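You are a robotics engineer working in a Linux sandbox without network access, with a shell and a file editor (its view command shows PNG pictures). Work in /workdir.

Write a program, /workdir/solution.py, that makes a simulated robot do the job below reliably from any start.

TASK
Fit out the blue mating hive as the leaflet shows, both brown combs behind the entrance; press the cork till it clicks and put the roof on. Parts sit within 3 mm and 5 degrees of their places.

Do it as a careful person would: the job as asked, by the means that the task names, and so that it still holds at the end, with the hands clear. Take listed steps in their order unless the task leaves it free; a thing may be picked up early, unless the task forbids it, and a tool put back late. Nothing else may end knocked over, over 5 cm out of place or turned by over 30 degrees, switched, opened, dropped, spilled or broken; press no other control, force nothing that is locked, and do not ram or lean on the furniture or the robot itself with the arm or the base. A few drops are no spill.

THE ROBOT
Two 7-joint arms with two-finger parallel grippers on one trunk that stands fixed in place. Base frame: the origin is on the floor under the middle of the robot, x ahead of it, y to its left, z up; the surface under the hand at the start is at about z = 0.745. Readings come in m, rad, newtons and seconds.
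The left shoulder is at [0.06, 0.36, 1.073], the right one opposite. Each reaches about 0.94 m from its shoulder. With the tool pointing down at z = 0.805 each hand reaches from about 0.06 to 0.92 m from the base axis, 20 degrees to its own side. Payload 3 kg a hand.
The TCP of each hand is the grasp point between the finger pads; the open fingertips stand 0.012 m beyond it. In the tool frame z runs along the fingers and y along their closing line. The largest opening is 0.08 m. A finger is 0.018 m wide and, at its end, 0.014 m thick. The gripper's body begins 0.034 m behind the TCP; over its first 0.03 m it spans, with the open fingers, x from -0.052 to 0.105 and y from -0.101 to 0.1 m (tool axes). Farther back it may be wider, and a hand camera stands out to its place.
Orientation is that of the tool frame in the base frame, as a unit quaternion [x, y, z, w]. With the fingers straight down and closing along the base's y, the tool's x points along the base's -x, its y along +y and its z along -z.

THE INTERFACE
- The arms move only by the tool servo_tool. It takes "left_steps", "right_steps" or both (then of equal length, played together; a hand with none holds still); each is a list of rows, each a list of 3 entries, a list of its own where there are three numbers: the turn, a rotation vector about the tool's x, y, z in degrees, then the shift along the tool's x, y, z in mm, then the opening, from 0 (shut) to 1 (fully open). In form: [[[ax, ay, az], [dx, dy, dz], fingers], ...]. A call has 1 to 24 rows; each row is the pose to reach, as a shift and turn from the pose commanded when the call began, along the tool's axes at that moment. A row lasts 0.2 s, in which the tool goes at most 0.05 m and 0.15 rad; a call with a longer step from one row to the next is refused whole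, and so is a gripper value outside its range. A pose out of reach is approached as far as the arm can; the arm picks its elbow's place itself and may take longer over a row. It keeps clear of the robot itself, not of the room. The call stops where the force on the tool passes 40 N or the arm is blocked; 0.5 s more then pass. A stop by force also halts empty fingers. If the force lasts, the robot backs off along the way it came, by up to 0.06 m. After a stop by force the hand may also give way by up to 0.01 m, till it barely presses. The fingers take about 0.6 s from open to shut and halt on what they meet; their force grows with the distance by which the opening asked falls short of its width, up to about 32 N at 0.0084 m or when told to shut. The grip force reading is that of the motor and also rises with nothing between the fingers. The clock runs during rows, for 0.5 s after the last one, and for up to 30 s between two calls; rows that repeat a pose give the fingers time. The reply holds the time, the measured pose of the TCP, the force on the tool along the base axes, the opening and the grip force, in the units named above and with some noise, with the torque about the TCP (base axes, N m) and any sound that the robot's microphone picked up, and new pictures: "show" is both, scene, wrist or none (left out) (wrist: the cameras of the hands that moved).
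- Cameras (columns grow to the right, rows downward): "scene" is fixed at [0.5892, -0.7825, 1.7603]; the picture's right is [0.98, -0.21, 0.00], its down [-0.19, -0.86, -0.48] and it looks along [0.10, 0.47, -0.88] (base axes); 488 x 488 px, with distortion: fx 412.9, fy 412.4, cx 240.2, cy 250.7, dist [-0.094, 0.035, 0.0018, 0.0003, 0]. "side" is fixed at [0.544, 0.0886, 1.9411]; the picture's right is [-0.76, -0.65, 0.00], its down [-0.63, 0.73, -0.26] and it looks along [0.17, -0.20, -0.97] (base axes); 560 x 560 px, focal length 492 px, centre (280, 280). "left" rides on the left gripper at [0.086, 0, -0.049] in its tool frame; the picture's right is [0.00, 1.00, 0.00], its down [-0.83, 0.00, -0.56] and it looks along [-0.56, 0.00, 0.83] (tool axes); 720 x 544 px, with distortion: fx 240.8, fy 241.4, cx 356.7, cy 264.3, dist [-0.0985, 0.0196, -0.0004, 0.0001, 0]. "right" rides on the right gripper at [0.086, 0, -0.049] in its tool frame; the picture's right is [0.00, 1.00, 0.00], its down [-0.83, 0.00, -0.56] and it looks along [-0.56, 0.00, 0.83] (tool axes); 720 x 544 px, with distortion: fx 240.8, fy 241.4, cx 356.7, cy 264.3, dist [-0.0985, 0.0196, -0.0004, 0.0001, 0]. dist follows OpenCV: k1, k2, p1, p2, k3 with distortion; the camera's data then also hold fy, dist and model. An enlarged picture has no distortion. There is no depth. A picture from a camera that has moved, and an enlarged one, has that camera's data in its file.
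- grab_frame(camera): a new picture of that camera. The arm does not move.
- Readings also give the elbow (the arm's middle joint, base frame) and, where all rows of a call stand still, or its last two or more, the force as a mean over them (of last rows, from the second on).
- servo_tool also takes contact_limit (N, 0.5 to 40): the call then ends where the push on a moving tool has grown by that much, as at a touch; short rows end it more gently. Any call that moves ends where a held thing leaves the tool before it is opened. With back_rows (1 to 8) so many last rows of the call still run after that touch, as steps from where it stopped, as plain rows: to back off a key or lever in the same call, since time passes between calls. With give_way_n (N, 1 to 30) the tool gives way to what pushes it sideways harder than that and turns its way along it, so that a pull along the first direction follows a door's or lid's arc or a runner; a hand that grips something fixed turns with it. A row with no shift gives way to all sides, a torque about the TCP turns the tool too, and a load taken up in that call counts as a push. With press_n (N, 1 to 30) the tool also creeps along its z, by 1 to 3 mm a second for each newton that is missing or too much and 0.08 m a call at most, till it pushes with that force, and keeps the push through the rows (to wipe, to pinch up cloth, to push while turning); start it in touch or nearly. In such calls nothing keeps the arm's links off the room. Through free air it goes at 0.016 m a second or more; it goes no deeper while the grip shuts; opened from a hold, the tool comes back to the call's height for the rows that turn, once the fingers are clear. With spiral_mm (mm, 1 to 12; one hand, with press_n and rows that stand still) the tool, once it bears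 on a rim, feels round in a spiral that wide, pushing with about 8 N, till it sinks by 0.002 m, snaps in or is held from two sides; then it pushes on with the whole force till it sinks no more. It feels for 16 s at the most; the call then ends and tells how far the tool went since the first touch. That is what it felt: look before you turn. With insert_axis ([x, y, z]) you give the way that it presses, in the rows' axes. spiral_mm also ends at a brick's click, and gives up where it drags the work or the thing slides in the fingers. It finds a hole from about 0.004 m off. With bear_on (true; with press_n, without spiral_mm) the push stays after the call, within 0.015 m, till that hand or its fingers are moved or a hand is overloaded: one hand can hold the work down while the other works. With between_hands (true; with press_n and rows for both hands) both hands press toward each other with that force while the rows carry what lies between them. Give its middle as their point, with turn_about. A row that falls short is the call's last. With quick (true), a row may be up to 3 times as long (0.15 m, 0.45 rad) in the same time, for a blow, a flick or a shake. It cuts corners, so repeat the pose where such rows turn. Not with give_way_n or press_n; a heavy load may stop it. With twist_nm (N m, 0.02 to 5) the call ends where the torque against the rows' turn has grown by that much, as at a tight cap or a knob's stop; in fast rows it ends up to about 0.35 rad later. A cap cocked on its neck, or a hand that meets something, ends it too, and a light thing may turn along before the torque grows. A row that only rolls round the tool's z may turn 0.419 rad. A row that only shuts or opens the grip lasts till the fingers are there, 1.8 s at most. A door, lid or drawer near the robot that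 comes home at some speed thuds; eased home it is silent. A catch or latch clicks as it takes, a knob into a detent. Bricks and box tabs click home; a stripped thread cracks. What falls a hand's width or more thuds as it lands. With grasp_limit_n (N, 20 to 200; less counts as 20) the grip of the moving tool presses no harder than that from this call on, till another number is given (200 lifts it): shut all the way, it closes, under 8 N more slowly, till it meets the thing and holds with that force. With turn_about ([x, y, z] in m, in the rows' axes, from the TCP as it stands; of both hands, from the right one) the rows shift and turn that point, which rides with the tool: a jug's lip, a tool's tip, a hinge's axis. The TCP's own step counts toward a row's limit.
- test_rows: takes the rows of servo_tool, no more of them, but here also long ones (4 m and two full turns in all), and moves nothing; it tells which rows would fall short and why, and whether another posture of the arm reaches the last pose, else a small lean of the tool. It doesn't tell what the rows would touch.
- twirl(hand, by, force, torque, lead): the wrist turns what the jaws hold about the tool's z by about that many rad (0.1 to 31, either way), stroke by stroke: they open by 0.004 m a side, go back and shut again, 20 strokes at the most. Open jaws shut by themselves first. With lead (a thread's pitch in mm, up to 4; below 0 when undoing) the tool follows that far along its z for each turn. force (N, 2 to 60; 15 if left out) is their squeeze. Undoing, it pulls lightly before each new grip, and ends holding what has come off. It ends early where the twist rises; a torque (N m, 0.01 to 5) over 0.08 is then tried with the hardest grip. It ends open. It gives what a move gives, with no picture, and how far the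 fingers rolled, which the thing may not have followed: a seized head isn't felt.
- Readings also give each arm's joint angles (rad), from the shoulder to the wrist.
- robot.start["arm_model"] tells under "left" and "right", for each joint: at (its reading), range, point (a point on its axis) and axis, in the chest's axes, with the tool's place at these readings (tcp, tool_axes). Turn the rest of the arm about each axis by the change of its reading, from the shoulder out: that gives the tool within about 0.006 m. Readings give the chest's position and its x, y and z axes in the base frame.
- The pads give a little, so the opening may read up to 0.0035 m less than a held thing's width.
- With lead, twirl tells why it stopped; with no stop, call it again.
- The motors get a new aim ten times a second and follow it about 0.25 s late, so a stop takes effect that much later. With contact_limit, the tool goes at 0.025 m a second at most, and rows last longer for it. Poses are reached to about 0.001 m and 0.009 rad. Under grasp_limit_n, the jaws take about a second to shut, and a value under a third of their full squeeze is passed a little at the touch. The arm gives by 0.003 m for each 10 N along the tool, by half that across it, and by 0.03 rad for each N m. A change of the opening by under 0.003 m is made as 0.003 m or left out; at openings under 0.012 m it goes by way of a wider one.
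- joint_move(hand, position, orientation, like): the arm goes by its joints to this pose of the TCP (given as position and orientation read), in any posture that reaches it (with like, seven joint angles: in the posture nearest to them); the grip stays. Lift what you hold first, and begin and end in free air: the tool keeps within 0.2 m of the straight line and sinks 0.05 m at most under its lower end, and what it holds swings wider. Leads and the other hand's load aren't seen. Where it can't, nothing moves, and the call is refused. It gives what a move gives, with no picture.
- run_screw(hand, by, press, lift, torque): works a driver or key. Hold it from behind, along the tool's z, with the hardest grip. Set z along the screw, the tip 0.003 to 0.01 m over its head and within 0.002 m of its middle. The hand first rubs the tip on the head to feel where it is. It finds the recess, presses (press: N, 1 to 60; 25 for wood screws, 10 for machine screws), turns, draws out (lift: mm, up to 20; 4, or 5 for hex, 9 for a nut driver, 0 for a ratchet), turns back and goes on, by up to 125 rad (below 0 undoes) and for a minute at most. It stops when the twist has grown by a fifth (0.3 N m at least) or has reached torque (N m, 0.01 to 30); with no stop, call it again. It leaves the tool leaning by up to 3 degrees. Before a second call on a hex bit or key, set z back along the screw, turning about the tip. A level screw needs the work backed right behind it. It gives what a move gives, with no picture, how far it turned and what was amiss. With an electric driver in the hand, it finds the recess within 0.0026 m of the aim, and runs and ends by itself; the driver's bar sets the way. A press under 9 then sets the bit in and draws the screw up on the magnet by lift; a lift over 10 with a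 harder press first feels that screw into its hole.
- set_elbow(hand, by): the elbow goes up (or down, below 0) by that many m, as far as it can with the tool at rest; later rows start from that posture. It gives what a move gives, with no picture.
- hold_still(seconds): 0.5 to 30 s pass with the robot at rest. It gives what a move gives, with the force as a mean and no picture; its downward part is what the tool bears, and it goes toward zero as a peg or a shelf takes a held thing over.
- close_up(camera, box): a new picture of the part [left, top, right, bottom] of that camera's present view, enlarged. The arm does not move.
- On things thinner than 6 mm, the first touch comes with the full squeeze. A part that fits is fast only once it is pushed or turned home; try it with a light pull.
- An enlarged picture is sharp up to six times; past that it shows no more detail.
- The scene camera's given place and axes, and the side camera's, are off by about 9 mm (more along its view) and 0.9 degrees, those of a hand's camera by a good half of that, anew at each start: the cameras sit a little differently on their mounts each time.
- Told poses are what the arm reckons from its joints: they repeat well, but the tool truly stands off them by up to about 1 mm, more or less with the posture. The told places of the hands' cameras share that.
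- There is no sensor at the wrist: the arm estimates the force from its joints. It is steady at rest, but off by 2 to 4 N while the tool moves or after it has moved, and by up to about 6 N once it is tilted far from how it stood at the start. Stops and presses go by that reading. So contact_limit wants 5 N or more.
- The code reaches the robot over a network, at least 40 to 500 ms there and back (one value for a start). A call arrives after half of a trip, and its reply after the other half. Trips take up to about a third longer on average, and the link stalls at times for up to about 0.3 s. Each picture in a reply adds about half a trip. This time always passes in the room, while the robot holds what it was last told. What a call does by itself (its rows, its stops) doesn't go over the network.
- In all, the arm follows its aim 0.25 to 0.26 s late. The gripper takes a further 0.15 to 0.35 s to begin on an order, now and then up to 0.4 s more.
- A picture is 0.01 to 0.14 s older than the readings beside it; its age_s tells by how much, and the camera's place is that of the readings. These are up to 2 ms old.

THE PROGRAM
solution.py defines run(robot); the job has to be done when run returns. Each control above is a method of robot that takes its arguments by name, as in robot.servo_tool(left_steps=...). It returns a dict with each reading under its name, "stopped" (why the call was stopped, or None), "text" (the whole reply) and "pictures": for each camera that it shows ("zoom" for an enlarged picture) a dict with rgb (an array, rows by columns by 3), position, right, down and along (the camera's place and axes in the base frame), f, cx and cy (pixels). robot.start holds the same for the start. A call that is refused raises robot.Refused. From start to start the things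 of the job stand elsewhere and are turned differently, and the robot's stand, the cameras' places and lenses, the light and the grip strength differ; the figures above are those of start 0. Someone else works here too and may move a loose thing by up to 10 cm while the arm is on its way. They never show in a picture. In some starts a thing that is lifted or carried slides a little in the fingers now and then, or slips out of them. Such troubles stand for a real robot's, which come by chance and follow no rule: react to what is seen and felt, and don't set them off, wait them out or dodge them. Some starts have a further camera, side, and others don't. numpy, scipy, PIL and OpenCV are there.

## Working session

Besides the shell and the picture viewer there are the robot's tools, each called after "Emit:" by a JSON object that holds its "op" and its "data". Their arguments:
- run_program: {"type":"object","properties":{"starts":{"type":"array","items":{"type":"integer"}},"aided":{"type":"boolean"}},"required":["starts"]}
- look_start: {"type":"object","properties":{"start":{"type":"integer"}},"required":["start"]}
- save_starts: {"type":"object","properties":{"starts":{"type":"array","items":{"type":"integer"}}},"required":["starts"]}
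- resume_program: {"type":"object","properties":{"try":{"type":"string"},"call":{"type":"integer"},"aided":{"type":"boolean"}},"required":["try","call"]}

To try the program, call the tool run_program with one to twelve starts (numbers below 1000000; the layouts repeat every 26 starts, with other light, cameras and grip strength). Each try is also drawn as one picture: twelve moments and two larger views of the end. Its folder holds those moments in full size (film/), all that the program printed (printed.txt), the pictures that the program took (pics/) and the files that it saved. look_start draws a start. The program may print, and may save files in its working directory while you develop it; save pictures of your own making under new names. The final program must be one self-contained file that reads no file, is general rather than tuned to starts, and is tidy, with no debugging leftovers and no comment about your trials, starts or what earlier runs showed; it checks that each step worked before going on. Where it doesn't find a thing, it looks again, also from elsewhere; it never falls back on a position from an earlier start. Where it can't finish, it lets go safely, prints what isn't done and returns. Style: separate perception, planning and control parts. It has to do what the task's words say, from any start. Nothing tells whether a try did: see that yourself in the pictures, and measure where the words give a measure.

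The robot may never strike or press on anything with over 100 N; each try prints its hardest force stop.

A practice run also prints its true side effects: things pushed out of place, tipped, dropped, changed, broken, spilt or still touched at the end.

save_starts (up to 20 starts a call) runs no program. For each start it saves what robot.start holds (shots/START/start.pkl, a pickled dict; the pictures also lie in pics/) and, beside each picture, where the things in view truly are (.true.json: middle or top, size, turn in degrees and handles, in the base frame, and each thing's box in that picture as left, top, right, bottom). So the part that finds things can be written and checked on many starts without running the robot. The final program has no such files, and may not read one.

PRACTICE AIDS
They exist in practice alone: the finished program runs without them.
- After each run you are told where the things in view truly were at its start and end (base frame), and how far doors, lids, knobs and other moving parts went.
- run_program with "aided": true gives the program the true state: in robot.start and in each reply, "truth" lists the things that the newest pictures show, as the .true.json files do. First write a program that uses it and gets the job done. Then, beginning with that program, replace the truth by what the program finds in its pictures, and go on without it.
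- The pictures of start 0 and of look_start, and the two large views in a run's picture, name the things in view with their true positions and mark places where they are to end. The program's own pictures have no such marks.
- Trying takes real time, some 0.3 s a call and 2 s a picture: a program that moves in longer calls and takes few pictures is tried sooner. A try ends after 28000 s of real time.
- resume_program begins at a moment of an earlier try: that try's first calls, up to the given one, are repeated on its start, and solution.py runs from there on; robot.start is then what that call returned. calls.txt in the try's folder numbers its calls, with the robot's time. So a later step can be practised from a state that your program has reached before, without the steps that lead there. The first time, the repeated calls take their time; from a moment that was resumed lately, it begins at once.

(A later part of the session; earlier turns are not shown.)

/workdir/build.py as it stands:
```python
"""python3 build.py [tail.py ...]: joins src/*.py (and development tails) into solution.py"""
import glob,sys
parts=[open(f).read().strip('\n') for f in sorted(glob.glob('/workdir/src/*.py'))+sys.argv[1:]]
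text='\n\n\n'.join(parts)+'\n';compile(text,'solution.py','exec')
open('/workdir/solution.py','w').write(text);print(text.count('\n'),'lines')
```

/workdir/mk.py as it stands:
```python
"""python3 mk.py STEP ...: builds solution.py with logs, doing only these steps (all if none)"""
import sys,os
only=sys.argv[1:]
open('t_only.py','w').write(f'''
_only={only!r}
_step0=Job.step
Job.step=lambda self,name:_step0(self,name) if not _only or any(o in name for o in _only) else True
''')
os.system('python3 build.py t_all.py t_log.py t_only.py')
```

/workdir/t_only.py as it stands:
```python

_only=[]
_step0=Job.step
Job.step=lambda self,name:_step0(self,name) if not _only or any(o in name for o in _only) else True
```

```bash
cd /workdir && cat src/k_job.py
```

```text
# ======================================================================================
# The job: the leaflet's steps, each one checked
# ======================================================================================

MOST_TRIES = 12
MOST_NUDGES = 4


class Job:
    def __init__(self, robot):
        self.world = World()
        self.mover = Mover(robot, self.world)
        self.scout = Scout(self.mover)
        self.hands = Hands(self.scout)
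        self.done = []
        self.failed = []        # grasps that came to nothing
        self.fumbles = 0        # setbacks with the present grip
        self.nudges = 0

    @property
    def loaded_arm(self):
        return next((arm for arm in self.mover.arms if arm.held), None)

    def refresh(self, name):
        """Find again whatever may have moved, and the part that is needed next."""
        world = self.world
        if name not in world.bodies and not self.loaded_arm:
            world.unsure.add(name)
        for other in SURVEY_ORDER:
            if other in world.unsure:
                self.scout.find(other)

    def make_room(self):
        """Slide the hive to where the arms can do the rest of the job better; tells whether there is such a place."""
        leg = plan_hive_move(self.world, self.mover.arms, self.failed)
        if leg:
            self.failed.append(leg.grasp)
            self.hands.slide("hive", leg)
        return leg is not None

    def dig_out(self, name):
        """Draw, drag or push a part out of a tight spot, or lift away what hems it in; tells whether there is a way to."""
        world, arms = self.world, self.mover.arms
        leg = plan_drawing_out(world, arms, name, self.failed)
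        doubtful = leg is None or leg.cost > SURE_DRAW
        if doubtful and KINDS[name].spins != ROUND and self.hands.drag(name):
            return True
        if doubtful and (shove := plan_shove(world, arms, name, self.failed)):
            self.failed.append(Grasp(inverse(world[name].pose) @ shove.tool, 0, 0))
            self.hands.shove(name, shove)
        elif doubtful and (clearing := plan_clearing(world, arms, name, self.failed)):
            self.hands.pick(*clearing)
            self.hands.put_aside(clearing[1].arm)
        elif leg:
            self.failed.append(leg.grasp)
            self.hands.draw_out(name, leg)
        else:
            return False
        return True

    def unblock(self, name, planner):
        """Move a part that no grasp can take to its place, or else the hive."""
        world = self.world
        loose = name not in world.bases and not KINDS[name].lid and np.isfinite(planner.endings.min())
        far = way_into_reach(self.mover.arms, world[name])[1].any()
        if (loose and self.dig_out(name)) or (far and self.hands.drag(name)):
            return
        if world.near_its_place(name):
            self.hands.press(name)
            world.unsure.add(name)
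        elif not (self.make_room() or self.hands.drag(name)):
            world.unsure.add(name)
            raise Setback("no hand can get at it")

    def carry(self, name):
        """Bring a part one leg nearer to its place."""
        planner, arm = Planner(self.world, self.mover.arms, name, LEAFLET[name]), self.loaded_arm
        if arm and (arm.held.name != name or (self.fumbles >= 2 and KINDS[name].rests)):
            return self.hands.put_aside(arm)
        leg = planner.from_hand(arm) if arm else planner.from_table(self.failed)
        if leg is None:
            return self.hands.put_aside(arm) if arm else self.unblock(name, planner)
        if not arm:
            if KINDS[name].lid:
                self.scout.measure(leg.arm, "hive")
            self.failed.append(leg.grasp)
            self.fumbles = 0
            self.hands.pick(name, leg)
        self.hands.deliver(leg)
        self.failed.clear()
        if leg.where.base:
            self.scout.check_seat(leg.arm, name, leg.where)
        else:
            self.world.unsure.add(name)

    def recover(self):
        """After a setback: note a part that was lost, and draw the hands up."""
        for arm in self.mover.arms:
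            if arm.held and not arm.holding:
                self.world.put(arm.held.name, set_down(arm.held.solid, arm.load.pose, TABLE + BOARD))
                self.world.unsure.add(arm.held.name)
                arm.held = None
            self.fumbles += arm.held is not None
            self.mover.rise(arm)

    def is_seated(self, name):
        return self.world.bases.get(name) == LEAFLET[name].base and name not in self.world.unsure

    def is_done(self, name):
        if not self.is_seated(name):
            return False
        if LEAFLET[name].roomy:
            return self.nudges >= MOST_NUDGES or plan_centring(self.world, name) is None
        return name != "cork" or any(arm.clicked for arm in self.mover.arms)

    def bring_home(self, name):
        """Centre a seated part that has play, or press it in."""
        if LEAFLET[name].roomy:
            self.nudges += 1
            self.hands.centre(name)
        else:
            self.hands.press(name)

    def step(self, name):
        """Tells whether the part came to sit in its place."""
        if name in self.world.bodies and name not in self.world.bases and tilt_of(self.world[name].pose) > 15 * DEG:
            self.world.unsure.add(name)
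        for arm in self.mover.arms:
            arm.clicked = False
        for _ in range(MOST_TRIES):
            try:
                self.refresh(name)
                if not self.is_seated(name):
                    self.carry(name)
                elif not self.is_done(name):
                    self.bring_home(name)
            except Setback as setback:
                print(f"{name}: {setback}")
                self.recover()
            if self.is_done(name):
                return True
        return False

    def prepare(self):
        """See to it that the hive stands well."""
        for _ in range(MOST_TRIES):
            try:
                self.refresh("hive")
                self.make_room()
                return
            except Setback as setback:
                print(f"hive: {setback}")
                self.recover()

    def run(self):
        self.scout.survey()
        self.prepare()
        for name in LEAFLET:
            if not self.step(name):
                break
            self.done.append(name)

    def finish(self):
        for arm in self.mover.arms:
            try:
                if arm.held:
                    self.hands.put_aside(arm)
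                self.mover.park(arm)
            except Setback as setback:
                print(setback)
        missing = [name for name in LEAFLET if name not in self.done]
        print("Not done: " + ", ".join(missing) if missing else "The hive is fitted out.")


def run(robot):
    job = Job(robot)
    try:
        job.run()
    except Setback as setback:
        print(f"Stopped: {setback}")
    job.finish()
```

```bash
cd /workdir && cat t_all.py t_log.py br.sh pr.sh mkres.py; cat /tmp/t23/frame.txt 2>/dev/null | tail -20
```

```text
MOST_TRIES=9
def _all(self):
    self.scout.survey();self.prepare()
    for name in LEAFLET:
        if self.step(name): self.done.append(name)
        elif name in ('feeder','inner cover'): break
        else:
            if self.loaded_arm: self.hands.put_aside(self.loaded_arm)
            self.world.unsure.discard(name)
Job.run=_all
# ---- development tail: logs fits and saves overlays
import pickle,time,os,traceback
from PIL import Image
np.set_printoptions(suppress=True,linewidth=170,precision=2)
_J=[];_T0=time.time();_N=[0];_LOG=[];_JOB=[None];_TRUTH={}
_NAMES={'hive':'mating hive body','frame board':'frame board','roof board':'hive roof board','feeder':'hive feeder','fondant':'bee fondant','excluder':'queen excluder','gate':'entrance gate','inner cover':'inner cover','cell holder':'queen cell holder','cork':'feed hole cork','roof':'hive roof','brown':'brown comb frame','yellow':'yellow foundation frame'}
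def _p(*a): print(f'[{_N[0]} {time.time()-_T0:.0f}s]',*a,flush=True)
def _d(a,b,frame=None):
    R=np.eye(3) if frame is None else frame[:3,:3]
    return f'{((a[:3,3]-b[:3,3])@R*1000).round(1)} {(rotvec(a[:3,:3]@b[:3,:3].T)@R/DEG).round(1)}'
def _tr(name,T):
    r=_TRUTH.get(_NAMES[name if name in _NAMES else name.split()[0]])
    if not r: return ''
    m=apply(T,KINDS[name].solid.centre);t=min(r,key=lambda t:norm(m-t['centre']))
    return f" true{((m-t['centre'])*1000).round(1)} tilt {tilt_of(T)/DEG:.0f}/{t['tilt']}"
def _draw(tag,views,bodies,others):
    for k,view in enumerate(views):
        im=view.rgb.copy();n=0
        for b in bodies:
            s=outline(b,view,[o for o in list(bodies)+list(others) if o is not b and o.name!=b.name],700)
            if not len(s.local): continue
            px=view.project(apply(b.pose,s.local));off,w=find_edges(view,px,s,3);n+=len(px)
            for p,o,ww in zip(px,off,w):
                cv2.circle(im,tuple(int(round(a*16)) for a in (p-0.5)),14,(0,255,0) if abs(o)<1.5 and ww>0.3 else (255,0,255),-1,cv2.LINE_AA,4)
        if n or len(views)<3: Image.fromarray(im).save(f'o{view.number:03d}_{tag.replace(" ","")}.jpg',quality=85)
class _Spy:
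    def __init__(s,r): s._r=r;s.start=r.start;s.Refused=r.Refused
    def __getattr__(s,n):
        f=getattr(s._r,n)
        def g(**k):
            r=f(**k);_N[0]+=1
            if 'left_position' in r:_J.append((_N[0],n,r['time_s'],[(r[s+'_position'],r[s+'_orientation'],r[s+'_joint angles'],r[s+'_elbow'],r[s+'_width']) for s in('left','right')]))
            if r.get('truth'):
                tr=r['truth'];names={t['name'] for t in tr}
                for nm in names:_TRUTH[nm]=[t for t in tr if t['name']==nm]
            extra=[l for l in r['text'].split('\n') if 'joints allow' not in l and not l.startswith(('time_s','left_','right_','chest','Picture','picture','truth'))and l.strip()]
            if n=='servo_tool' and (r['stopped'] or extra):
                side='left' if 'left_steps' in k else 'right'
                _p('   reply',r['stopped'],' | '.join(extra)[:260],'F',np.array(r[side+'_ft_force']),'z %.1f'%(r[side+'_position'][2]*1000))
            return r
        return g
_look=Arm.look
def _look2(self,*a,**k):
    v=_look(self,*a,**k);v.number=_N[0];w=_JOB[0].world
    _LOG.append(dict(n=_N[0],side=self.side,rgb=cv2.imencode('.png',v.rgb)[1],position=v.told[:3,3],right=v.told[:3,0],down=v.told[:3,1],along=v.told[:3,2],f=v.focal,cx=v.centre[0],cy=v.centre[1],width=self.width,mount=self.mount.error.copy(),other=[(a.tool,a.width,a.held and (a.held.name,a.held.pose)) for a in _JOB[0].mover.arms if a is not self][0],held=self.held and (self.held.name,self.held.pose),world={n:b.pose for n,b in w.bodies.items()},bases=dict(w.bases),truth=dict(_TRUTH)))
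    return v
Arm.look=_look2
_fit=fit;_LAST=[None]
def fit(e,*a,**k):
    _fit(e,*a,**k)
    if _LAST[0] is None:_LAST[0]=e[0]
_follow=follow
def follow(world,name,views):
    old=world[name].pose;_LAST[0]=None;r=_follow(world,name,views);e=_LAST[0]
    _p('follow',name,r,f'{e.support:.2f}/{e.expected_worth:.0f}',_d(e.body.pose,old,old),_tr(name,e.body.pose))
    if len(views)<4:_draw('f'+name,views,[e.body],world.without(name))
    return r
_locate=locate
def locate(world,name,views):
    r=_locate(world,name,views)
    _p('locate',name,f'{r:.2f}',world.bases.get(name,''),(world[name].middle*1000).round() if r else '',f'yaw {yaw_of(world[name].pose)/DEG:.0f}' if r else '',_tr(name,world[name].pose) if r else '')
    if r and views[0].number>25:_draw('l'+name,views,[world[name]],world.without(name))
    return r
_fit_load=fit_load
def fit_load(load,tool,views,others):
    e=_fit_load(load,tool,views,others);_p('load',load.name,f'{e.support:.2f}/{e.expected_worth:.0f}',_d(e.body.pose,load.pose,tool),_tr(load.name,e.body.pose))
    _draw('h'+load.name,views,[e.body],others);return e
_pin=pin
def pin(view,body,others):
    _LAST[0]=None;r=_pin(view,body,others);_p('pin',f'{_LAST[0].support:.2f}',(view.mount.error[:3]/MM).round(1),(view.mount.error[3:]/DEG).round(2));return r
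_share=colour_share
def colour_share(body,views,others):
    r=_share(body,views,others);_p('share',body.name,f'{r:.2f}');return r
_fit_seated=fit_seated
def fit_seated(world,name,where,views):
    e=_fit_seated(world,name,where,views)
    if e:
        g=min(twins_of(name,world.goal(where)),key=lambda t:angle_between(t,e.body.pose));w,a=offset_of(name,e.body.pose,g)
        _p('SEAT',name,f'{e.support:.2f}/{e.expected_worth:.0f} off {w/MM:.1f}mm {a/DEG:.1f}deg',_d(e.body.pose,g,g),_tr(name,e.body.pose));_draw('s'+name,views,[e.body],world.without(name))
    return e
def _wrap(cls,name,before=None,after=None):
    f=getattr(cls,name)
    def g(self,*a,**k):
        if before:_p(name,before(self,*a))
        r=f(self,*a,**k)
        if after:_p(name,'->',after(self,r,*a))
        return r
    setattr(cls,name,g)
def _leg(l):
    if l is None: return 'NONE'
    t=l.start@l.grasp.hold;e=_JOB[0].world.goal(l.where)@l.grasp.hold
    return f'{l.arm.side[0]} c={l.cost:.1f} w={l.grasp.width/MM:.0f} tcp={(l.grasp.hold[:3,3]/MM).round().astype(int).tolist()} lean={lean_of(t)/DEG:.0f} hd={heading_of(t)/DEG:.0f} to {l.where.base} lean={lean_of(e)/DEG:.0f} hd={heading_of(e)/DEG:.0f}'
_wrap(Planner,'from_table',after=lambda s,r,*a:_leg(r));_wrap(Planner,'from_hand',after=lambda s,r,*a:_leg(r))
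_wrap(Scout,'calibrate',after=lambda s,r,arm,*a:f'{arm.side} {r} {(arm.mount.error[:3]*1000).round(1)} {(arm.mount.error[3:]/DEG).round(2)}'+_tr('hive',s.world['hive'].pose))
_wrap(Hands,'grip',after=lambda s,r,arm,*a:f'width {arm.width/MM:.1f} F {arm.force}')
_wrap(Hands,'insert',after=lambda s,r,arm,where,side:f'{r} above seat {_d(arm.load.pose,s.world.goal(where),s.world.goal(where))} F {arm.force}')
_wrap(Arm,'unwind',before=lambda a,t:f'{a.side} {a.joints}',after=lambda a,r,t:f'{a.joints}')
_wrap(Hands,'slide',before=lambda s,n,l:_leg(l)+f' {l.where.seat[:2,3]} {yaw_of(l.where.seat)/DEG:.0f}')
_wrap(Hands,'stroke',before=lambda s,a,t,n,w,f:f'{n} {w/MM} lean {lean_of(t)/DEG:.0f}');_wrap(Hands,'drag',before=lambda s,n:n);_wrap(Hands,'put_aside',before=lambda s,a:a.held.name)
_wrap(Hands,'press',after=lambda s,r,*a:[a.clicked for a in s.mover.arms]);_wrap(Hands,'draw_out',before=lambda s,n,l:f'c={l.cost:.1f} w={l.grasp.width/MM:.0f} lean={lean_of(l.start@l.grasp.hold)/DEG:.0f} hd={heading_of(l.start@l.grasp.hold)/DEG:.0f}')
_wrap(Hands,'shove',before=lambda s,n,v:f'{v.arm.side[0]} c={v.cost:.1f} o={v.opening} at {(v.tool[:3,3]*1000).round()} lean {lean_of(v.tool)/DEG:.0f} hd {heading_of(v.tool)/DEG:.0f} way {(v.way*1000).round()}')
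_SNAPS={}
def _snap(job,name):
    w=job.world
    if name not in _SNAPS:
        st={k:v for k,v in job.mover.arms[0].robot.start.items() if k in('arm_model','chest axes','chest position')}
        st['pictures']={a.side:{k:(v.shape if k=='rgb' else v) for k,v in a.lens.items()} for a in job.mover.arms}
        _SNAPS[name]=dict(n=_N[0],start=st,poses={n:b.pose for n,b in w.bodies.items()},bases=dict(w.bases),unsure=set(w.unsure),table=w.table,done=list(job.done),
          arms=[dict(error=a.mount.error.copy(),aim=a.aim,opening=a.opening,reply={k:v for k,v in a.reply.items() if k.startswith(a.side)}) for a in job.mover.arms])
        pickle.dump(_SNAPS,open('snaps.pkl','wb'))
    return '=========== '+name+' '+' '.join(str(a.joints[:3].round(1)) for a in job.mover.arms)
_wrap(Job,"step",before=_snap)
_init=Job.__init__
def _init2(self,robot):_init(self,robot);_JOB[0]=self
Job.__init__=_init2
_run=run
def run(robot):
    try:_run(_Spy(robot))
    except Exception: print(traceback.format_exc())
    finally:
        print(' '*3000); pickle.dump(_LOG,open('log.pkl','wb'));pickle.dump(_J,open('joints.pkl','wb'));_p('end')
#!/bin/bash
# br.sh RUN: only the telling lines
./pr.sh $1 1 2000 ${2:-170} | grep -vE '\] (pin|share) |follow .* True|calibrate -> .* True|\] grip ->|^ *$|\] load .* 0\.[4-9]|^\[2[0-9] .*locate .* 0\.[5-9]|insert -> True|SEAT .* off [01]\.|step ====' 
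#!/bin/bash
# pr.sh RUN [from] [count]
sed -E "s/stopped in row ([0-9]+) \((left|right) hand\): the force on the tool changed by as much as was asked; the commanded pose now lies on the row.s line, as far along as the tool got/touch@\1/g" runs/$1*/printed.txt | tail -n +${2:-1} | head -${3:-400} | cut -c1-${4:-190}
"""python3 mkres.py RUN STEP [LAST] [more tails]: builds solution.py to resume at that step"""
import sys,glob,pickle,base64,os,json
import numpy as np
run,step=sys.argv[1:3];last=sys.argv[3] if len(sys.argv)>3 else 'roof'
d=glob.glob(f'runs/{run}*')[0];s=pickle.load(open(d+'/snaps.pkl','rb'))[step]
def plain(x):
    if isinstance(x,dict): return {k:plain(v) for k,v in x.items()}
    if isinstance(x,(list,tuple,set)): return [plain(v) for v in x]
    if isinstance(x,np.ndarray): return x.tolist()
    if isinstance(x,np.generic): return x.item()
    return x
open('t_res.py','w').write(f'''
_S={plain(s)!r}
_N[0]=_S['n']
def _init3(self,robot):
    st=dict(_S['start'],text='')
    for a in _S['arms']: st.update(a['reply'])
    for p in st['pictures'].values(): p['rgb']=np.zeros(p['rgb'],np.uint8)
    robot.start=st;_init2(self,robot)
    for a,b in zip(self.mover.arms,_S['arms']): a.mount.error=np.array(b['error']);a.aim=np.array(b['aim']);a.opening=b['opening']
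    w=self.world;w.bodies={{n:body_of(n,np.array(T)) for n,T in _S['poses'].items()}};w.bases=dict(_S['bases']);w.unsure=set(_S['unsure']);self.done=list(_S['done']);w.mark_table()
    if 'table' in _S: w.table=np.array(_S['table'])
Job.__init__=_init3
Scout.survey=Job.prepare=lambda self:None
_names=list(LEAFLET);_todo=_names[_names.index({step!r}):_names.index({last!r})+1]
_step=Job.step
Job.step=lambda self,name:_step(self,name) if name in _todo else True
''')
os.system('python3 build.py t_all.py t_log.py t_res.py '+' '.join(sys.argv[4:]));print('resume',os.path.basename(d),'call',s['n'])
1 [796.  50. 753.] -48: STUCK 5s
2 [ 780. -410.  765.] -96: shove(inf|c=9.6 [ 18. -16.]) STUCK 40s
5 [ 859. -191.  753.] -37: drag([-50. -33.]) STUCK 3s
7 [887. -35. 753.] -109: STUCK 17s
8 [807.  47. 753.] -118: drag([-16.  25.]) STUCK 5s
Traceback (most recent call last):
  File "/workdir/t26.py", line 32, in <module>
    tool=plan_setting_down(Planner(w,arms,name,LEAFLET[name]),a);w.put(name,moved(tool@a.held.pose,-1.5*MM*EZ));a.held=None
  File "/workdir/src/g4_tight.py", line 210, in plan_setting_down
    raise Setback(f"there is no room to set the {load.name} down")
dev.Setback: there is no room to set the yellow frame 2 down
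```

```bash
cd /workdir && cat src/j_skills.py src/i_mover.py
```

```text
# ======================================================================================
# Control, part 3: picking, inserting, pressing and dragging
# ======================================================================================

HIVE_TOP = TABLE + KINDS["hive"].solid.high[2]
SIDESTEPS = np.array([(0, 0, 0), (0, 0, 0), (0.8, 0.8, 0), (-0.8, -0.8, 0), (0.8, -0.8, 0), (-0.8, 0.8, 0)]) * MM
PUSHES = (20, 30)   # N


class Hands:
    def __init__(self, scout):
        self.scout, self.mover, self.world = scout, scout.mover, scout.world

    def grip(self, arm, name, start, grasp):
        """Shut the jaws on a thing; start is the twin of its pose that the grasp refers to."""
        world = self.world
        hold = inverse(world[name].pose) @ start @ grasp.hold
        arm.opening = grasp.opening
        self.mover.travel(arm, start @ grasp.hold @ shift(z=-grasp.standoff))
        self.scout.sight(arm, name)
        world.unsure.add(name)
        self.mover.lower(arm, arm.aim_for(world[name].pose @ hold) @ shift(z=-grasp.standoff))
        self.scout.sight(arm, name)
        tool = arm.aim_for(world[name].pose @ hold)
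        self.mover.grope(arm, [tool @ shift(z=-grasp.standoff), tool], 3.5 * MM)
        arm.set_fingers(0, grasp_limit_n=min(KINDS[name].squeeze, grasp.squeeze))
        arm.held, arm.grasp = body_of(name, inverse(grasp.hold)), grasp
        if not arm.holding:
            self.let_go(arm)
            raise Setback(f"the jaws missed the {name}")
        world.unsure.discard(name)

    def let_go(self, arm):
        arm.held = None
        arm.set_fingers(max(arm.grasp.opening, arm.width + 4 * MM))
        back = arm.aim @ shift(z=-STANDOFF)
        arm.move(creep(arm.aim, back, 8 * MM) + line(back, self.mover.over(arm, moved(back, EZ * 45 * MM))))

    def pick(self, name, leg):
        arm = leg.arm
        self.grip(arm, name, leg.start, leg.grasp)
        self.world.take(name)
        loose = moved(arm.aim, EZ * 20 * MM)
        arm.move(creep(arm.aim, loose, 5 * MM) + line(loose, self.mover.over(arm, loose)))

    def slide(self, name, leg):
        """Take a thing by its wall and slide it over the table to the leg's place."""
        arm, world = leg.arm, self.world
        self.grip(arm, name, leg.start, leg.grasp)
        hold = inverse(world[name].pose) @ arm.aim
        try:
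            arm.feel([at @ hold for at in creep(world[name].pose, leg.where.seat, 5 * MM)], 20)
        finally:
            world.put(name, arm.tool @ inverse(hold))
            world.unsure.add(name)
            self.let_go(arm)

    def draw_out(self, name, leg):
        """Take a part out of a tight spot and set it down in the open."""
        arm = leg.arm
        self.grip(arm, name, leg.start, leg.grasp)
        self.world.take(name)
        arm.feel(creep(arm.aim, arm.aim @ shift(z=-leg.grasp.standoff), 4 * MM), 12)
        if not arm.holding:
            raise Setback(f"the {name} slipped from the fingers")
        self.put_aside(arm)

    def put_aside(self, arm):
        """Set the part in the hand down on a roomy spot of the table."""
        name = arm.held.name
        tool = plan_setting_down(Planner(self.world, self.mover.arms, name, LEAFLET[name]), arm)
        self.mover.travel(arm, tool)
        arm.feel(creep(arm.aim, tool, 4 * MM))
        self.world.put(name, arm.load.pose)
        self.world.unsure.add(name)
        self.let_go(arm)

    def tool_for(self, arm, where, height):
        """The tool's pose that has the part this far above its seat."""
        return moved(self.world.goal(where) @ inverse(arm.held.pose), EZ * height)

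    def line_up(self, arm, where, height):
        """Bring the part to this height above its seat, and measure there how the two stand."""
        goal = self.tool_for(arm, where, height)
        if distance(goal, arm.aim) > 0.2 * MM:
            self.mover.lower(arm, goal)
        self.scout.take_aim(arm, where)

    def release_height(self, arm, where):
        """How far above the seat the fingers have room to open."""
        relief = Relief(self.world.without())
        rise = float(relief.gripper_rise(self.tool_for(arm, where, 0)[None], arm.grasp.opening, 1)[0])
        if rise > where.drop + 3 * MM:
            raise Setback(f"the {arm.held.name} has shifted in the fingers")
        return rise + 1 * MM if rise > 1 * MM else max(rise, 0.4 * MM)

    def deliver(self, leg):
        """Carry the part in the hand to the leg's place, put it in and let go."""
        arm, where, name = leg.arm, leg.where, leg.arm.held.name
        self.mover.travel(arm, self.tool_for(arm, where, where.entry + 20 * MM))
        clear = HIVE_TOP + 12 * MM - body_of(name, self.world.goal(where)).corners[:, 2].min()
        if clear > where.entry + 25 * MM:
            self.line_up(arm, where, clear)
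        for sidestep in SIDESTEPS:
            self.line_up(arm, where, max(where.entry, self.release_height(arm, where)) + 6 * MM)
            if self.insert(arm, where, sidestep):
                self.world.put(name, self.world.goal(where))
                self.let_go(arm)
                return
        if where.base:
            self.world.unsure.add(self.world.root(where.base))
        raise Setback(f"the {name} did not go in")

    def insert(self, arm, where, sidestep):
        """One straight way down to the seat; tells whether the part got there or fell, and draws it back if not."""
        rise = self.release_height(arm, where)
        heights = np.unique(np.maximum([where.entry + 4 * MM, where.entry - 6 * MM, rise + 4 * MM, rise], rise))[::-1]
        stops = [moved(arm.aim_for(self.tool_for(arm, where, height)), sidestep) for height in heights]
        arm.move(creep(arm.aim, stops[0], 2 * MM) + stops[:1])
        rows = []
        for start, end in zip(stops, stops[1:]):
            rows += creep(start, end, 1.5 * MM if start is stops[0] or end is stops[-1] else 5 * MM)
        arm.feel(rows)
        if not arm.holding or arm.tool[2, 3] - stops[-1][2, 3] < (2.5 if where.base else 8) * MM:
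            return True
        arm.move(creep(arm.aim, at_least(arm.aim, stops[0][2, 3] + 2 * MM), 4 * MM))
        return False

    def touch(self, arm, tool, name):
        """Set the shut fingertips on a thing, as at this pose; tells whether they met it."""
        arm.opening, hold = 0, inverse(self.world[name].pose) @ tool
        self.mover.travel(arm, tool)
        self.scout.sight(arm, self.world.root(name))
        tool = pose(tool[:3, :3], (self.world[name].pose @ hold)[:3, 3])
        self.mover.lower(arm, moved(tool, EZ * 6 * MM))
        return arm.feel(creep(arm.aim, moved(tool, -EZ * 11 * MM), 1.2 * MM), 6)

    def press(self, name):
        """Press a part down into its seat with the shut fingertips."""
        body = self.world[name]
        top = np.r_[body.middle[:2], body.corners[:, 2].max()]
        arm, tool = fingertip_pose(self.mover.arms, Relief(self.world.without()), top)
        if self.touch(arm, tool, name):
            for force in PUSHES:
                if not arm.clicked:
                    arm.bear_down([arm.aim] * 6, force)
            if not arm.clicked:
                arm.feel(creep(arm.aim, moved(arm.aim, -EZ * 6 * MM), 0.4 * MM), 8)
            arm.ease_off()
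        self.mover.rise(arm)

    def stroke(self, arm, tool, name, way, force):
        """Draw a thing along this way with the shut fingertips pressed on its top, as at this pose."""
        if self.touch(arm, tool, name):
            self.world.unsure.add(name)
            for share in (0, 0.5, 0.5) if norm(way) > 20 * MM else (0, 1):
                rows = creep(arm.aim, moved(arm.aim, share * way), min(norm(way) / 5, 3 * MM))
                arm.bear_down(rows + rows[-1:] * 2, force)
            self.world.put(name, moved(self.world[name].pose, way))
            arm.ease_off()
        self.mover.rise(arm)

    def drag(self, name):
        """Draw a thing to a handier place; tells whether a hand can get at it to do so."""
        plan = plan_drag(self.world, self.mover.arms, name)
        if plan:
            arm, tool, way = plan
            self.stroke(arm, tool, name, way, 8)
            self.world.unsure.add(name)
        return plan is not None

    def shove(self, name, shove):
        """Push a thing along the table with the side of the fingers."""
        arm, start = shove.arm, shove.tool @ shift(z=-DRAW)
        arm.opening = shove.opening
        self.mover.travel(arm, start)
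        self.scout.sight(arm, name)
        self.world.unsure.add(name)
        self.mover.lower(arm, arm.aim_for(start))
        self.mover.grope(arm, [arm.aim_for(shove.tool)], 3.5 * MM)
        arm.feel(creep(arm.aim, moved(arm.aim, shove.way), 3 * MM))
        self.world.put(name, moved(self.world[name].pose, (arm.tool - shove.tool)[:3, 3] * (1, 1, 0)))
        free = moved(arm.aim, -3 * MM * unit(shove.way))
        arm.move([free] + creep(free, free @ shift(z=-DRAW), 8 * MM))
        self.mover.rise(arm)

    def centre(self, name):
        """Slide a part toward the middle of its seat."""
        spot, way = plan_centring(self.world, name)
        arm, tool = fingertip_pose(self.mover.arms, Relief(self.world.without()), spot + way / 2)
        self.stroke(arm, moved(tool, -way / 2), name, way, 5)
        self.scout.check_seat(arm, name, LEAFLET[name])
# ======================================================================================
# Control, part 2: moving about, and taking the pictures that perception needs
# ======================================================================================

SURVEY_SPOTS = {"left": ((0.85, 0.28), (0.74, 0.05)), "right": ((0.74, -0.15), (0.85, -0.4), (0.74, -0.6))}
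SURVEY_ORDER = ("hive", "frame board", "feeder", "fondant", "gate", "cell holder", "cork", "excluder",
                "yellow frame 1", "yellow frame 2", "yellow frame 3", "brown comb 1", "brown comb 2",
                "roof", "inner cover", "roof board")


class Mover:
    """Takes one arm at a time over the table; the other one waits at its side."""

    def __init__(self, robot, world):
        self.world = world
        self.arms = [Arm(robot, side) for side in ("left", "right")]

    def other(self, arm):
        return self.arms[arm is self.arms[0]]

    def over(self, arm, tool):
        return at_least(tool, safe_level(arm, [tool], self.world.ceiling))

    def rise(self, arm):
        goal = self.over(arm, arm.aim)
        if distance(arm.aim, goal) > 1 * MM:
            arm.move(line(arm.aim, goal))

    def fly(self, arm, goal):
        way = arm.chain.sweep(arm.aim, goal)
        level = safe_level(arm, [way(share) for share in np.linspace(0, 1, 9)], self.world.ceiling)
        stops = [arm.aim, at_least(arm.aim, level), at_least(goal, level), goal]
        stretches = [(start, end) for start, end in zip(stops, stops[1:]) if not np.allclose(start, end, atol=1e-4)]
        arm.move([row for stretch in stretches for row in eased(arm.chain.sweep(*stretch))])

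    def park(self, arm):
        if arm.contorted:
            swing = 2 * arm.held.solid.radius if arm.held else 0
            arm.play(line(arm.aim, at_least(arm.aim, self.world.ceiling + max(swing + 0.06, 0.18))))
            arm.unwind(at_least(parking_pose(arm), arm.aim[2, 3]))
        if distance(arm.aim, parking_pose(arm)) > 10 * MM:
            self.fly(arm, parking_pose(arm))

    def travel(self, arm, goal):
        """To this pose, or to above it where it lies among the things."""
        for _ in range(2):
            if in_the_way(self.other(arm), arm.aim, goal):
                self.park(self.other(arm))
            if arm.contorted:
                self.park(arm)
            self.fly(arm, self.over(arm, goal))
            if arm.held or not arm.contorted:
                break

    def lower(self, arm, goal):
        """Across to above this pose, then down to it."""
        self.grope(arm, [at_least(goal, arm.aim[2, 3]), goal], 5 * MM)

    def grope(self, arm, stops, stride):
        """Through these poses by feel."""
        if arm.feel([row for start, end in zip([arm.aim, *stops], stops) for row in creep(start, end, stride)]):
            raise Setback(f"the {arm.side} hand touched something on its way down")

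    def nearest(self, point):
        """The arm to look at a point with."""
        return min(self.arms, key=lambda arm: (arm.blind, arm.chain.span(point)))


class Scout:
    """Looks for things with the hand cameras."""

    def __init__(self, mover):
        self.mover, self.world = mover, mover.world

    def snap(self, arm, target, heading, height, points=None, margin=12 * MM, relief=None):
        """A list with one view of the target, or with none if the arm can't get one."""
        tool = viewpoint(arm, target, heading, height, self.world.ceiling, relief)
        if tool is None:
            return []
        self.mover.travel(arm, tool)
        return [arm.look(points, margin)]

    def overview(self, heading=0.0):
        """Views of the whole table."""
        return [view for arm in self.mover.arms for spot in SURVEY_SPOTS[arm.side]
                for view in self.snap(self.mover.other(arm) if arm.blind else arm, np.r_[spot, TABLE], heading, 0.36)]

    def circle(self, arm, body, turns, height, margin=12 * MM):
        """Views of a thing from several sides."""
        top = np.r_[body.middle[:2], body.corners[:, 2].max()]
        relief = Relief(self.world.without(body.name, *self.world.riders(body.name)))
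        return [view for turn in turns for view in self.snap(
            arm, top, arm.chain.bearing(top) + turn * DEG, height, body.corners, margin, relief)]

    def calibrate(self, arm, far_views):
        """Learn how the camera sits on the hand, from the hive seen from three sides; tells whether it worked."""
        views = self.circle(arm, self.world["hive"], (-65, 0, 65), 0.18)
        hive = fit_mount(arm.mount, self.world["hive"], views, [view for view in far_views if view.mount is arm.mount])
        if hive:
            self.world.put("hive", hive.pose)
        return hive is not None

    def survey(self):
        """Find the hive, set up both cameras on it, and note where everything else is."""
        waiting, views = self.mover.arms[::-1], []
        for heading in (0, 0, 70 * DEG, -70 * DEG):
            views = self.overview(heading)
            hive = recognise("hive", views, ())
            if hive and hive.support > FAIR_SUPPORT / 2:
                self.world.put("hive", hive.body.pose)
                waiting = list(itertools.dropwhile(lambda arm: self.calibrate(arm, views), waiting))
                if not waiting and distance(hive.body.pose, self.world["hive"].pose) < 25 * MM:
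                    break
        if waiting:
            raise Setback("the hive was not found")
        for name in SURVEY_ORDER[1:]:
            locate(self.world, name, views)
        self.world.mark_table()

    def inspect(self, name):
        """A close look from several sides at a thing that is roughly known; tells whether it is there."""
        body = self.world[name]
        arm, views = self.mover.nearest(body.middle), []
        for turns, margin in (((-45, 45), 40 * MM), ((-135, 135), 40 * MM), ((-100, 0, 100), 110 * MM)):
            views += self.circle(arm, self.world[name], turns, 0.11 + body.solid.radius * 0.6, margin)
            support = locate(self.world, name, views)
            if support > 0.45 and (len(views) > 2 or tilt_of(self.world[name].pose) < 15 * DEG):
                break
        return support > 0

    def find(self, name):
        """Look for a thing where it was last, then all over the table from one side after another."""
        found = name in self.world.bodies and self.inspect(name)
        for heading in (0, 70 * DEG, -70 * DEG):
            if not found:
                views = self.overview(heading)
                for other in SURVEY_ORDER:
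                    if other != name and other in self.world.bodies and other not in self.world.bases:
                        follow(self.world, other, views)
                found = locate(self.world, name, views) and self.inspect(name)
        if not found:
            raise Setback(f"the {name} was not found")
        self.world.unsure.discard(name)

    def confirm(self, name, views):
        if not follow_base(self.world, name, views):
            self.lose(self.world.root(name))

    def lose(self, *names):
        self.world.unsure.update(names)
        raise Setback(f"the {names[0]} is not where it was")

    def measure(self, arm, name):
        """Make a thing's pose exact, as this arm reckons it."""
        self.confirm(name, self.circle(arm, self.world[name], (-35, 35), 0.17))

    def sight(self, arm, name):
        """Check from where the arm stands that a thing hasn't moved."""
        if not follow(self.world, name, [arm.look(self.world[name].corners, 30 * MM)]):
            self.lose(name, self.world.root(name))

    def check_seat(self, arm, name, where):
        """Look at a part that was let go at a place, in doubt also from two sides, and note whether it sits there."""
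        world, body = self.world, self.world[name]
        views = [arm.look(body.corners, 30 * MM)]
        world.unsure.discard(name)
        if not sits(world, name, where, views, 0.5):
            views += self.circle(arm, body, (-45, 45), 0.1 + 0.4 * body.solid.radius, 30 * MM)
            if not sits(world, name, where, views, FAIR_SUPPORT):
                world.unsure.add(name)

    def side_view(self, arm, root):
        """A list with a view, by the idle arm, of the part in this arm's hand and the thing below it; or with none."""
        other, load = self.mover.other(arm), arm.load
        if not watches(other.aim, load.middle):
            tool = watching_pose(other, load.middle, arm.tool[:3, 1], self.world.ceiling)
            if tool is None:
                return []
            self.mover.fly(other, tool)
        view = other.look(np.vstack([load.corners, self.world[root].corners]), 5 * MM)
        view.robot_parts += arm.parts
        if pin(view, self.world[root], self.world.without()):
            return [view]
        return self.lose(root) if arm.blind else []

    def take_aim(self, arm, where):
        """Measure where the base stands and how the part, now above its seat, sits in the fingers."""
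        world, load = self.world, arm.load
        views = [arm.look(np.vstack([load.corners, load.at(world.goal(where)).corners]), 20 * MM)]
        if where.base:
            if not arm.blind:
                self.confirm(where.base, views)
            views += self.side_view(arm, world.root(where.base))
        found = fit_load(arm.load, arm.tool, views, world.without())
        if found.expected_worth > LEAST_WORTH and found.support < 0.7 * FAIR_SUPPORT:
            raise Setback(f"the {load.name} does not show in the fingers as it was taken")
        arm.held = load.at(inverse(arm.tool) @ found.body.pose)
```

```bash
cd /workdir && python3 mk.py
```

```text
2971 lines
```

Emit:
{"op": "run_program", "data": {"starts": [8,2], "aided": true}}

```text
start 8: the program ran to its end; ended at 986 s after 453 calls; force stops 0; side effects: none; picture: runs/032_start8/film.png
truly, at the start (base frame, m): mating hive body middle [0.832, -0.11, 0.795], turned 107.0 degrees; yellow foundation frame middle [0.845, -0.426, 0.804], turned -90.0 degrees; brown comb frame middle [0.845, -0.555, 0.804], turned -90.0 degrees; brown comb frame middle [0.845, -0.383, 0.804], turned -90.0 degrees; yellow foundation frame middle [0.845, -0.469, 0.804], turned -90.0 degrees; yellow foundation frame middle [0.845, -0.512, 0.804], turned -90.0 degrees; queen excluder middle [0.845, -0.331, 0.799], turned -90.0 degrees; hive feeder middle [0.73, -0.563, 0.799], turned 5.0 degrees; bee fondant middle [0.676, -0.46, 0.79], turned 114.0 degrees; entrance gate middle [0.632, -0.392, 0.754], turned 173.0 degrees; inner cover middle [0.738, 0.255, 0.767], turned 75.0 degrees; queen cell holder middle [0.777, -0.432, 0.766], turned -134.0 degrees; hive roof middle [0.92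, 0.27, 0.788], turned -90.0 degrees; feed hole cork middle [0.735, -0.335, 0.794], turned -90.0 degrees
truly, at the end (base frame, m): mating hive body middle [0.702, -0.061, 0.795], turned 86.0 degrees; yellow foundation frame middle [0.689, -0.059, 0.799], turned -94.0 degrees; brown comb frame middle [0.685, -0.122, 0.799], turned 86.0 degrees; brown comb frame middle [0.689, -0.091, 0.799], turned -94.0 degrees; yellow foundation frame middle [0.683, -0.155, 0.799], turned -94.0 degrees; yellow foundation frame middle [0.692, -0.027, 0.799], turned -94.0 degrees; queen excluder middle [0.692, -0.008, 0.795], turned -94.0 degrees; hive feeder middle [0.693, 0.026, 0.795], turned -94.0 degrees; bee fondant middle [0.695, 0.026, 0.79], turned 87.0 degrees; entrance gate middle [0.758, -0.111, 0.779], turned 86.0 degrees; inner cover middle [0.69, -0.061, 0.849], turned 86.0 degrees; queen cell holder middle [0.687, -0.107, 0.838], turned -175.0 degrees; hive roof middle [0.689, -0.059, 0.862], turned -94.0 degrees; feed hole cork middle [0.696, 0.024, 0.847], turned -44.0 degrees; frame board middle [0.78, -0.445, 0.79], turned -90.0 degrees
                                                                                                                                                                                                                                                                                                                                                                                                                                                                                                                                                                                                                                                                                                                                                                                                                                                                                                                                                                                                                                                                                                                                                                                                                                                                                  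                                                                                                                                                                                                                                                                                                                                                                                                                                                                                                                                                                                                                                                                                                                                                                                                                                                                                                                                                                                                                                                                                                                                                                                                                                                                                                 
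[453 1540s] end

start 2: the program ran to its end; ended at 1401 s after 543 calls; force stops 0; side effects: none; picture: runs/032_start2/film.png
truly, at the start (base frame, m): mating hive body middle [0.726, -0.172, 0.795], turned -107.0 degrees; yellow foundation frame middle [0.791, -0.513, 0.804], turned -91.0 degrees; brown comb frame middle [0.789, -0.642, 0.804], turned -91.0 degrees; brown comb frame middle [0.792, -0.47, 0.804], turned -91.0 degrees; yellow foundation frame middle [0.791, -0.556, 0.804], turned -91.0 degrees; yellow foundation frame middle [0.79, -0.599, 0.804], turned -91.0 degrees; queen excluder middle [0.793, -0.417, 0.799], turned -91.0 degrees; hive feeder middle [0.652, -0.63, 0.799], turned -91.0 degrees; bee fondant middle [0.654, -0.55, 0.79], turned -91.0 degrees; entrance gate middle [0.56, -0.396, 0.758], turned -7.0 degrees; inner cover middle [0.696, 0.098, 0.767], turned 98.0 degrees; queen cell holder middle [0.706, -0.499, 0.784], turned 143.0 degrees; hive roof middle [0.921, 0.078, 0.786], turned 90.0 degrees; feed hole cork middle [0.683, -0.42, 0.794], turned -91.0 degrees; frame board middle [0.726, -0.531, 0.79], turned -91.0 degrees
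truly, at the end (base frame, m): mating hive body middle [0.706, -0.165, 0.795], turned -7.0 degrees; yellow foundation frame middle [0.612, -0.142, 0.799], turned -7.0 degrees; brown comb frame middle [0.676, -0.15, 0.799], turned -7.0 degrees; brown comb frame middle [0.644, -0.145, 0.799], turned -7.0 degrees; yellow foundation frame middle [0.708, -0.152, 0.799], turned -6.0 degrees; yellow foundation frame middle [0.74, -0.156, 0.799], turned -7.0 degrees; queen excluder middle [0.759, -0.158, 0.795], turned -7.0 degrees; hive feeder middle [0.793, -0.161, 0.795], turned -7.0 degrees; bee fondant middle [0.792, -0.162, 0.79], turned -7.0 degrees; entrance gate middle [0.654, -0.583, 0.762], turned -82.0 degrees; inner cover middle [0.707, -0.153, 0.849], turned -7.0 degrees; queen cell holder middle [0.66, -0.147, 0.838], turned 2.0 degrees; hive roof middle [0.707, -0.152, 0.862], turned 173.0 degrees; feed hole cork middle [0.791, -0.164, 0.847], turned -73.0 degrees; frame board middle [0.726, -0.531, 0.79], turned -91.0 degrees
                                                                                                                                                                                                                                                                                                                                                                                                                                                                                                                                                                                                                                                                                                                                                                                                                                                                                                                                                                                                                                                                                                                                                                                                                                                                                                                                                                                                 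                                                                                                                                                                                                                                                                                                                                                                                                                                                                                                                                                                                                                                                                                                                                                                                                                                                                                                                                                                                                                                                                                                                                                                                  
[543 2089s] end
```

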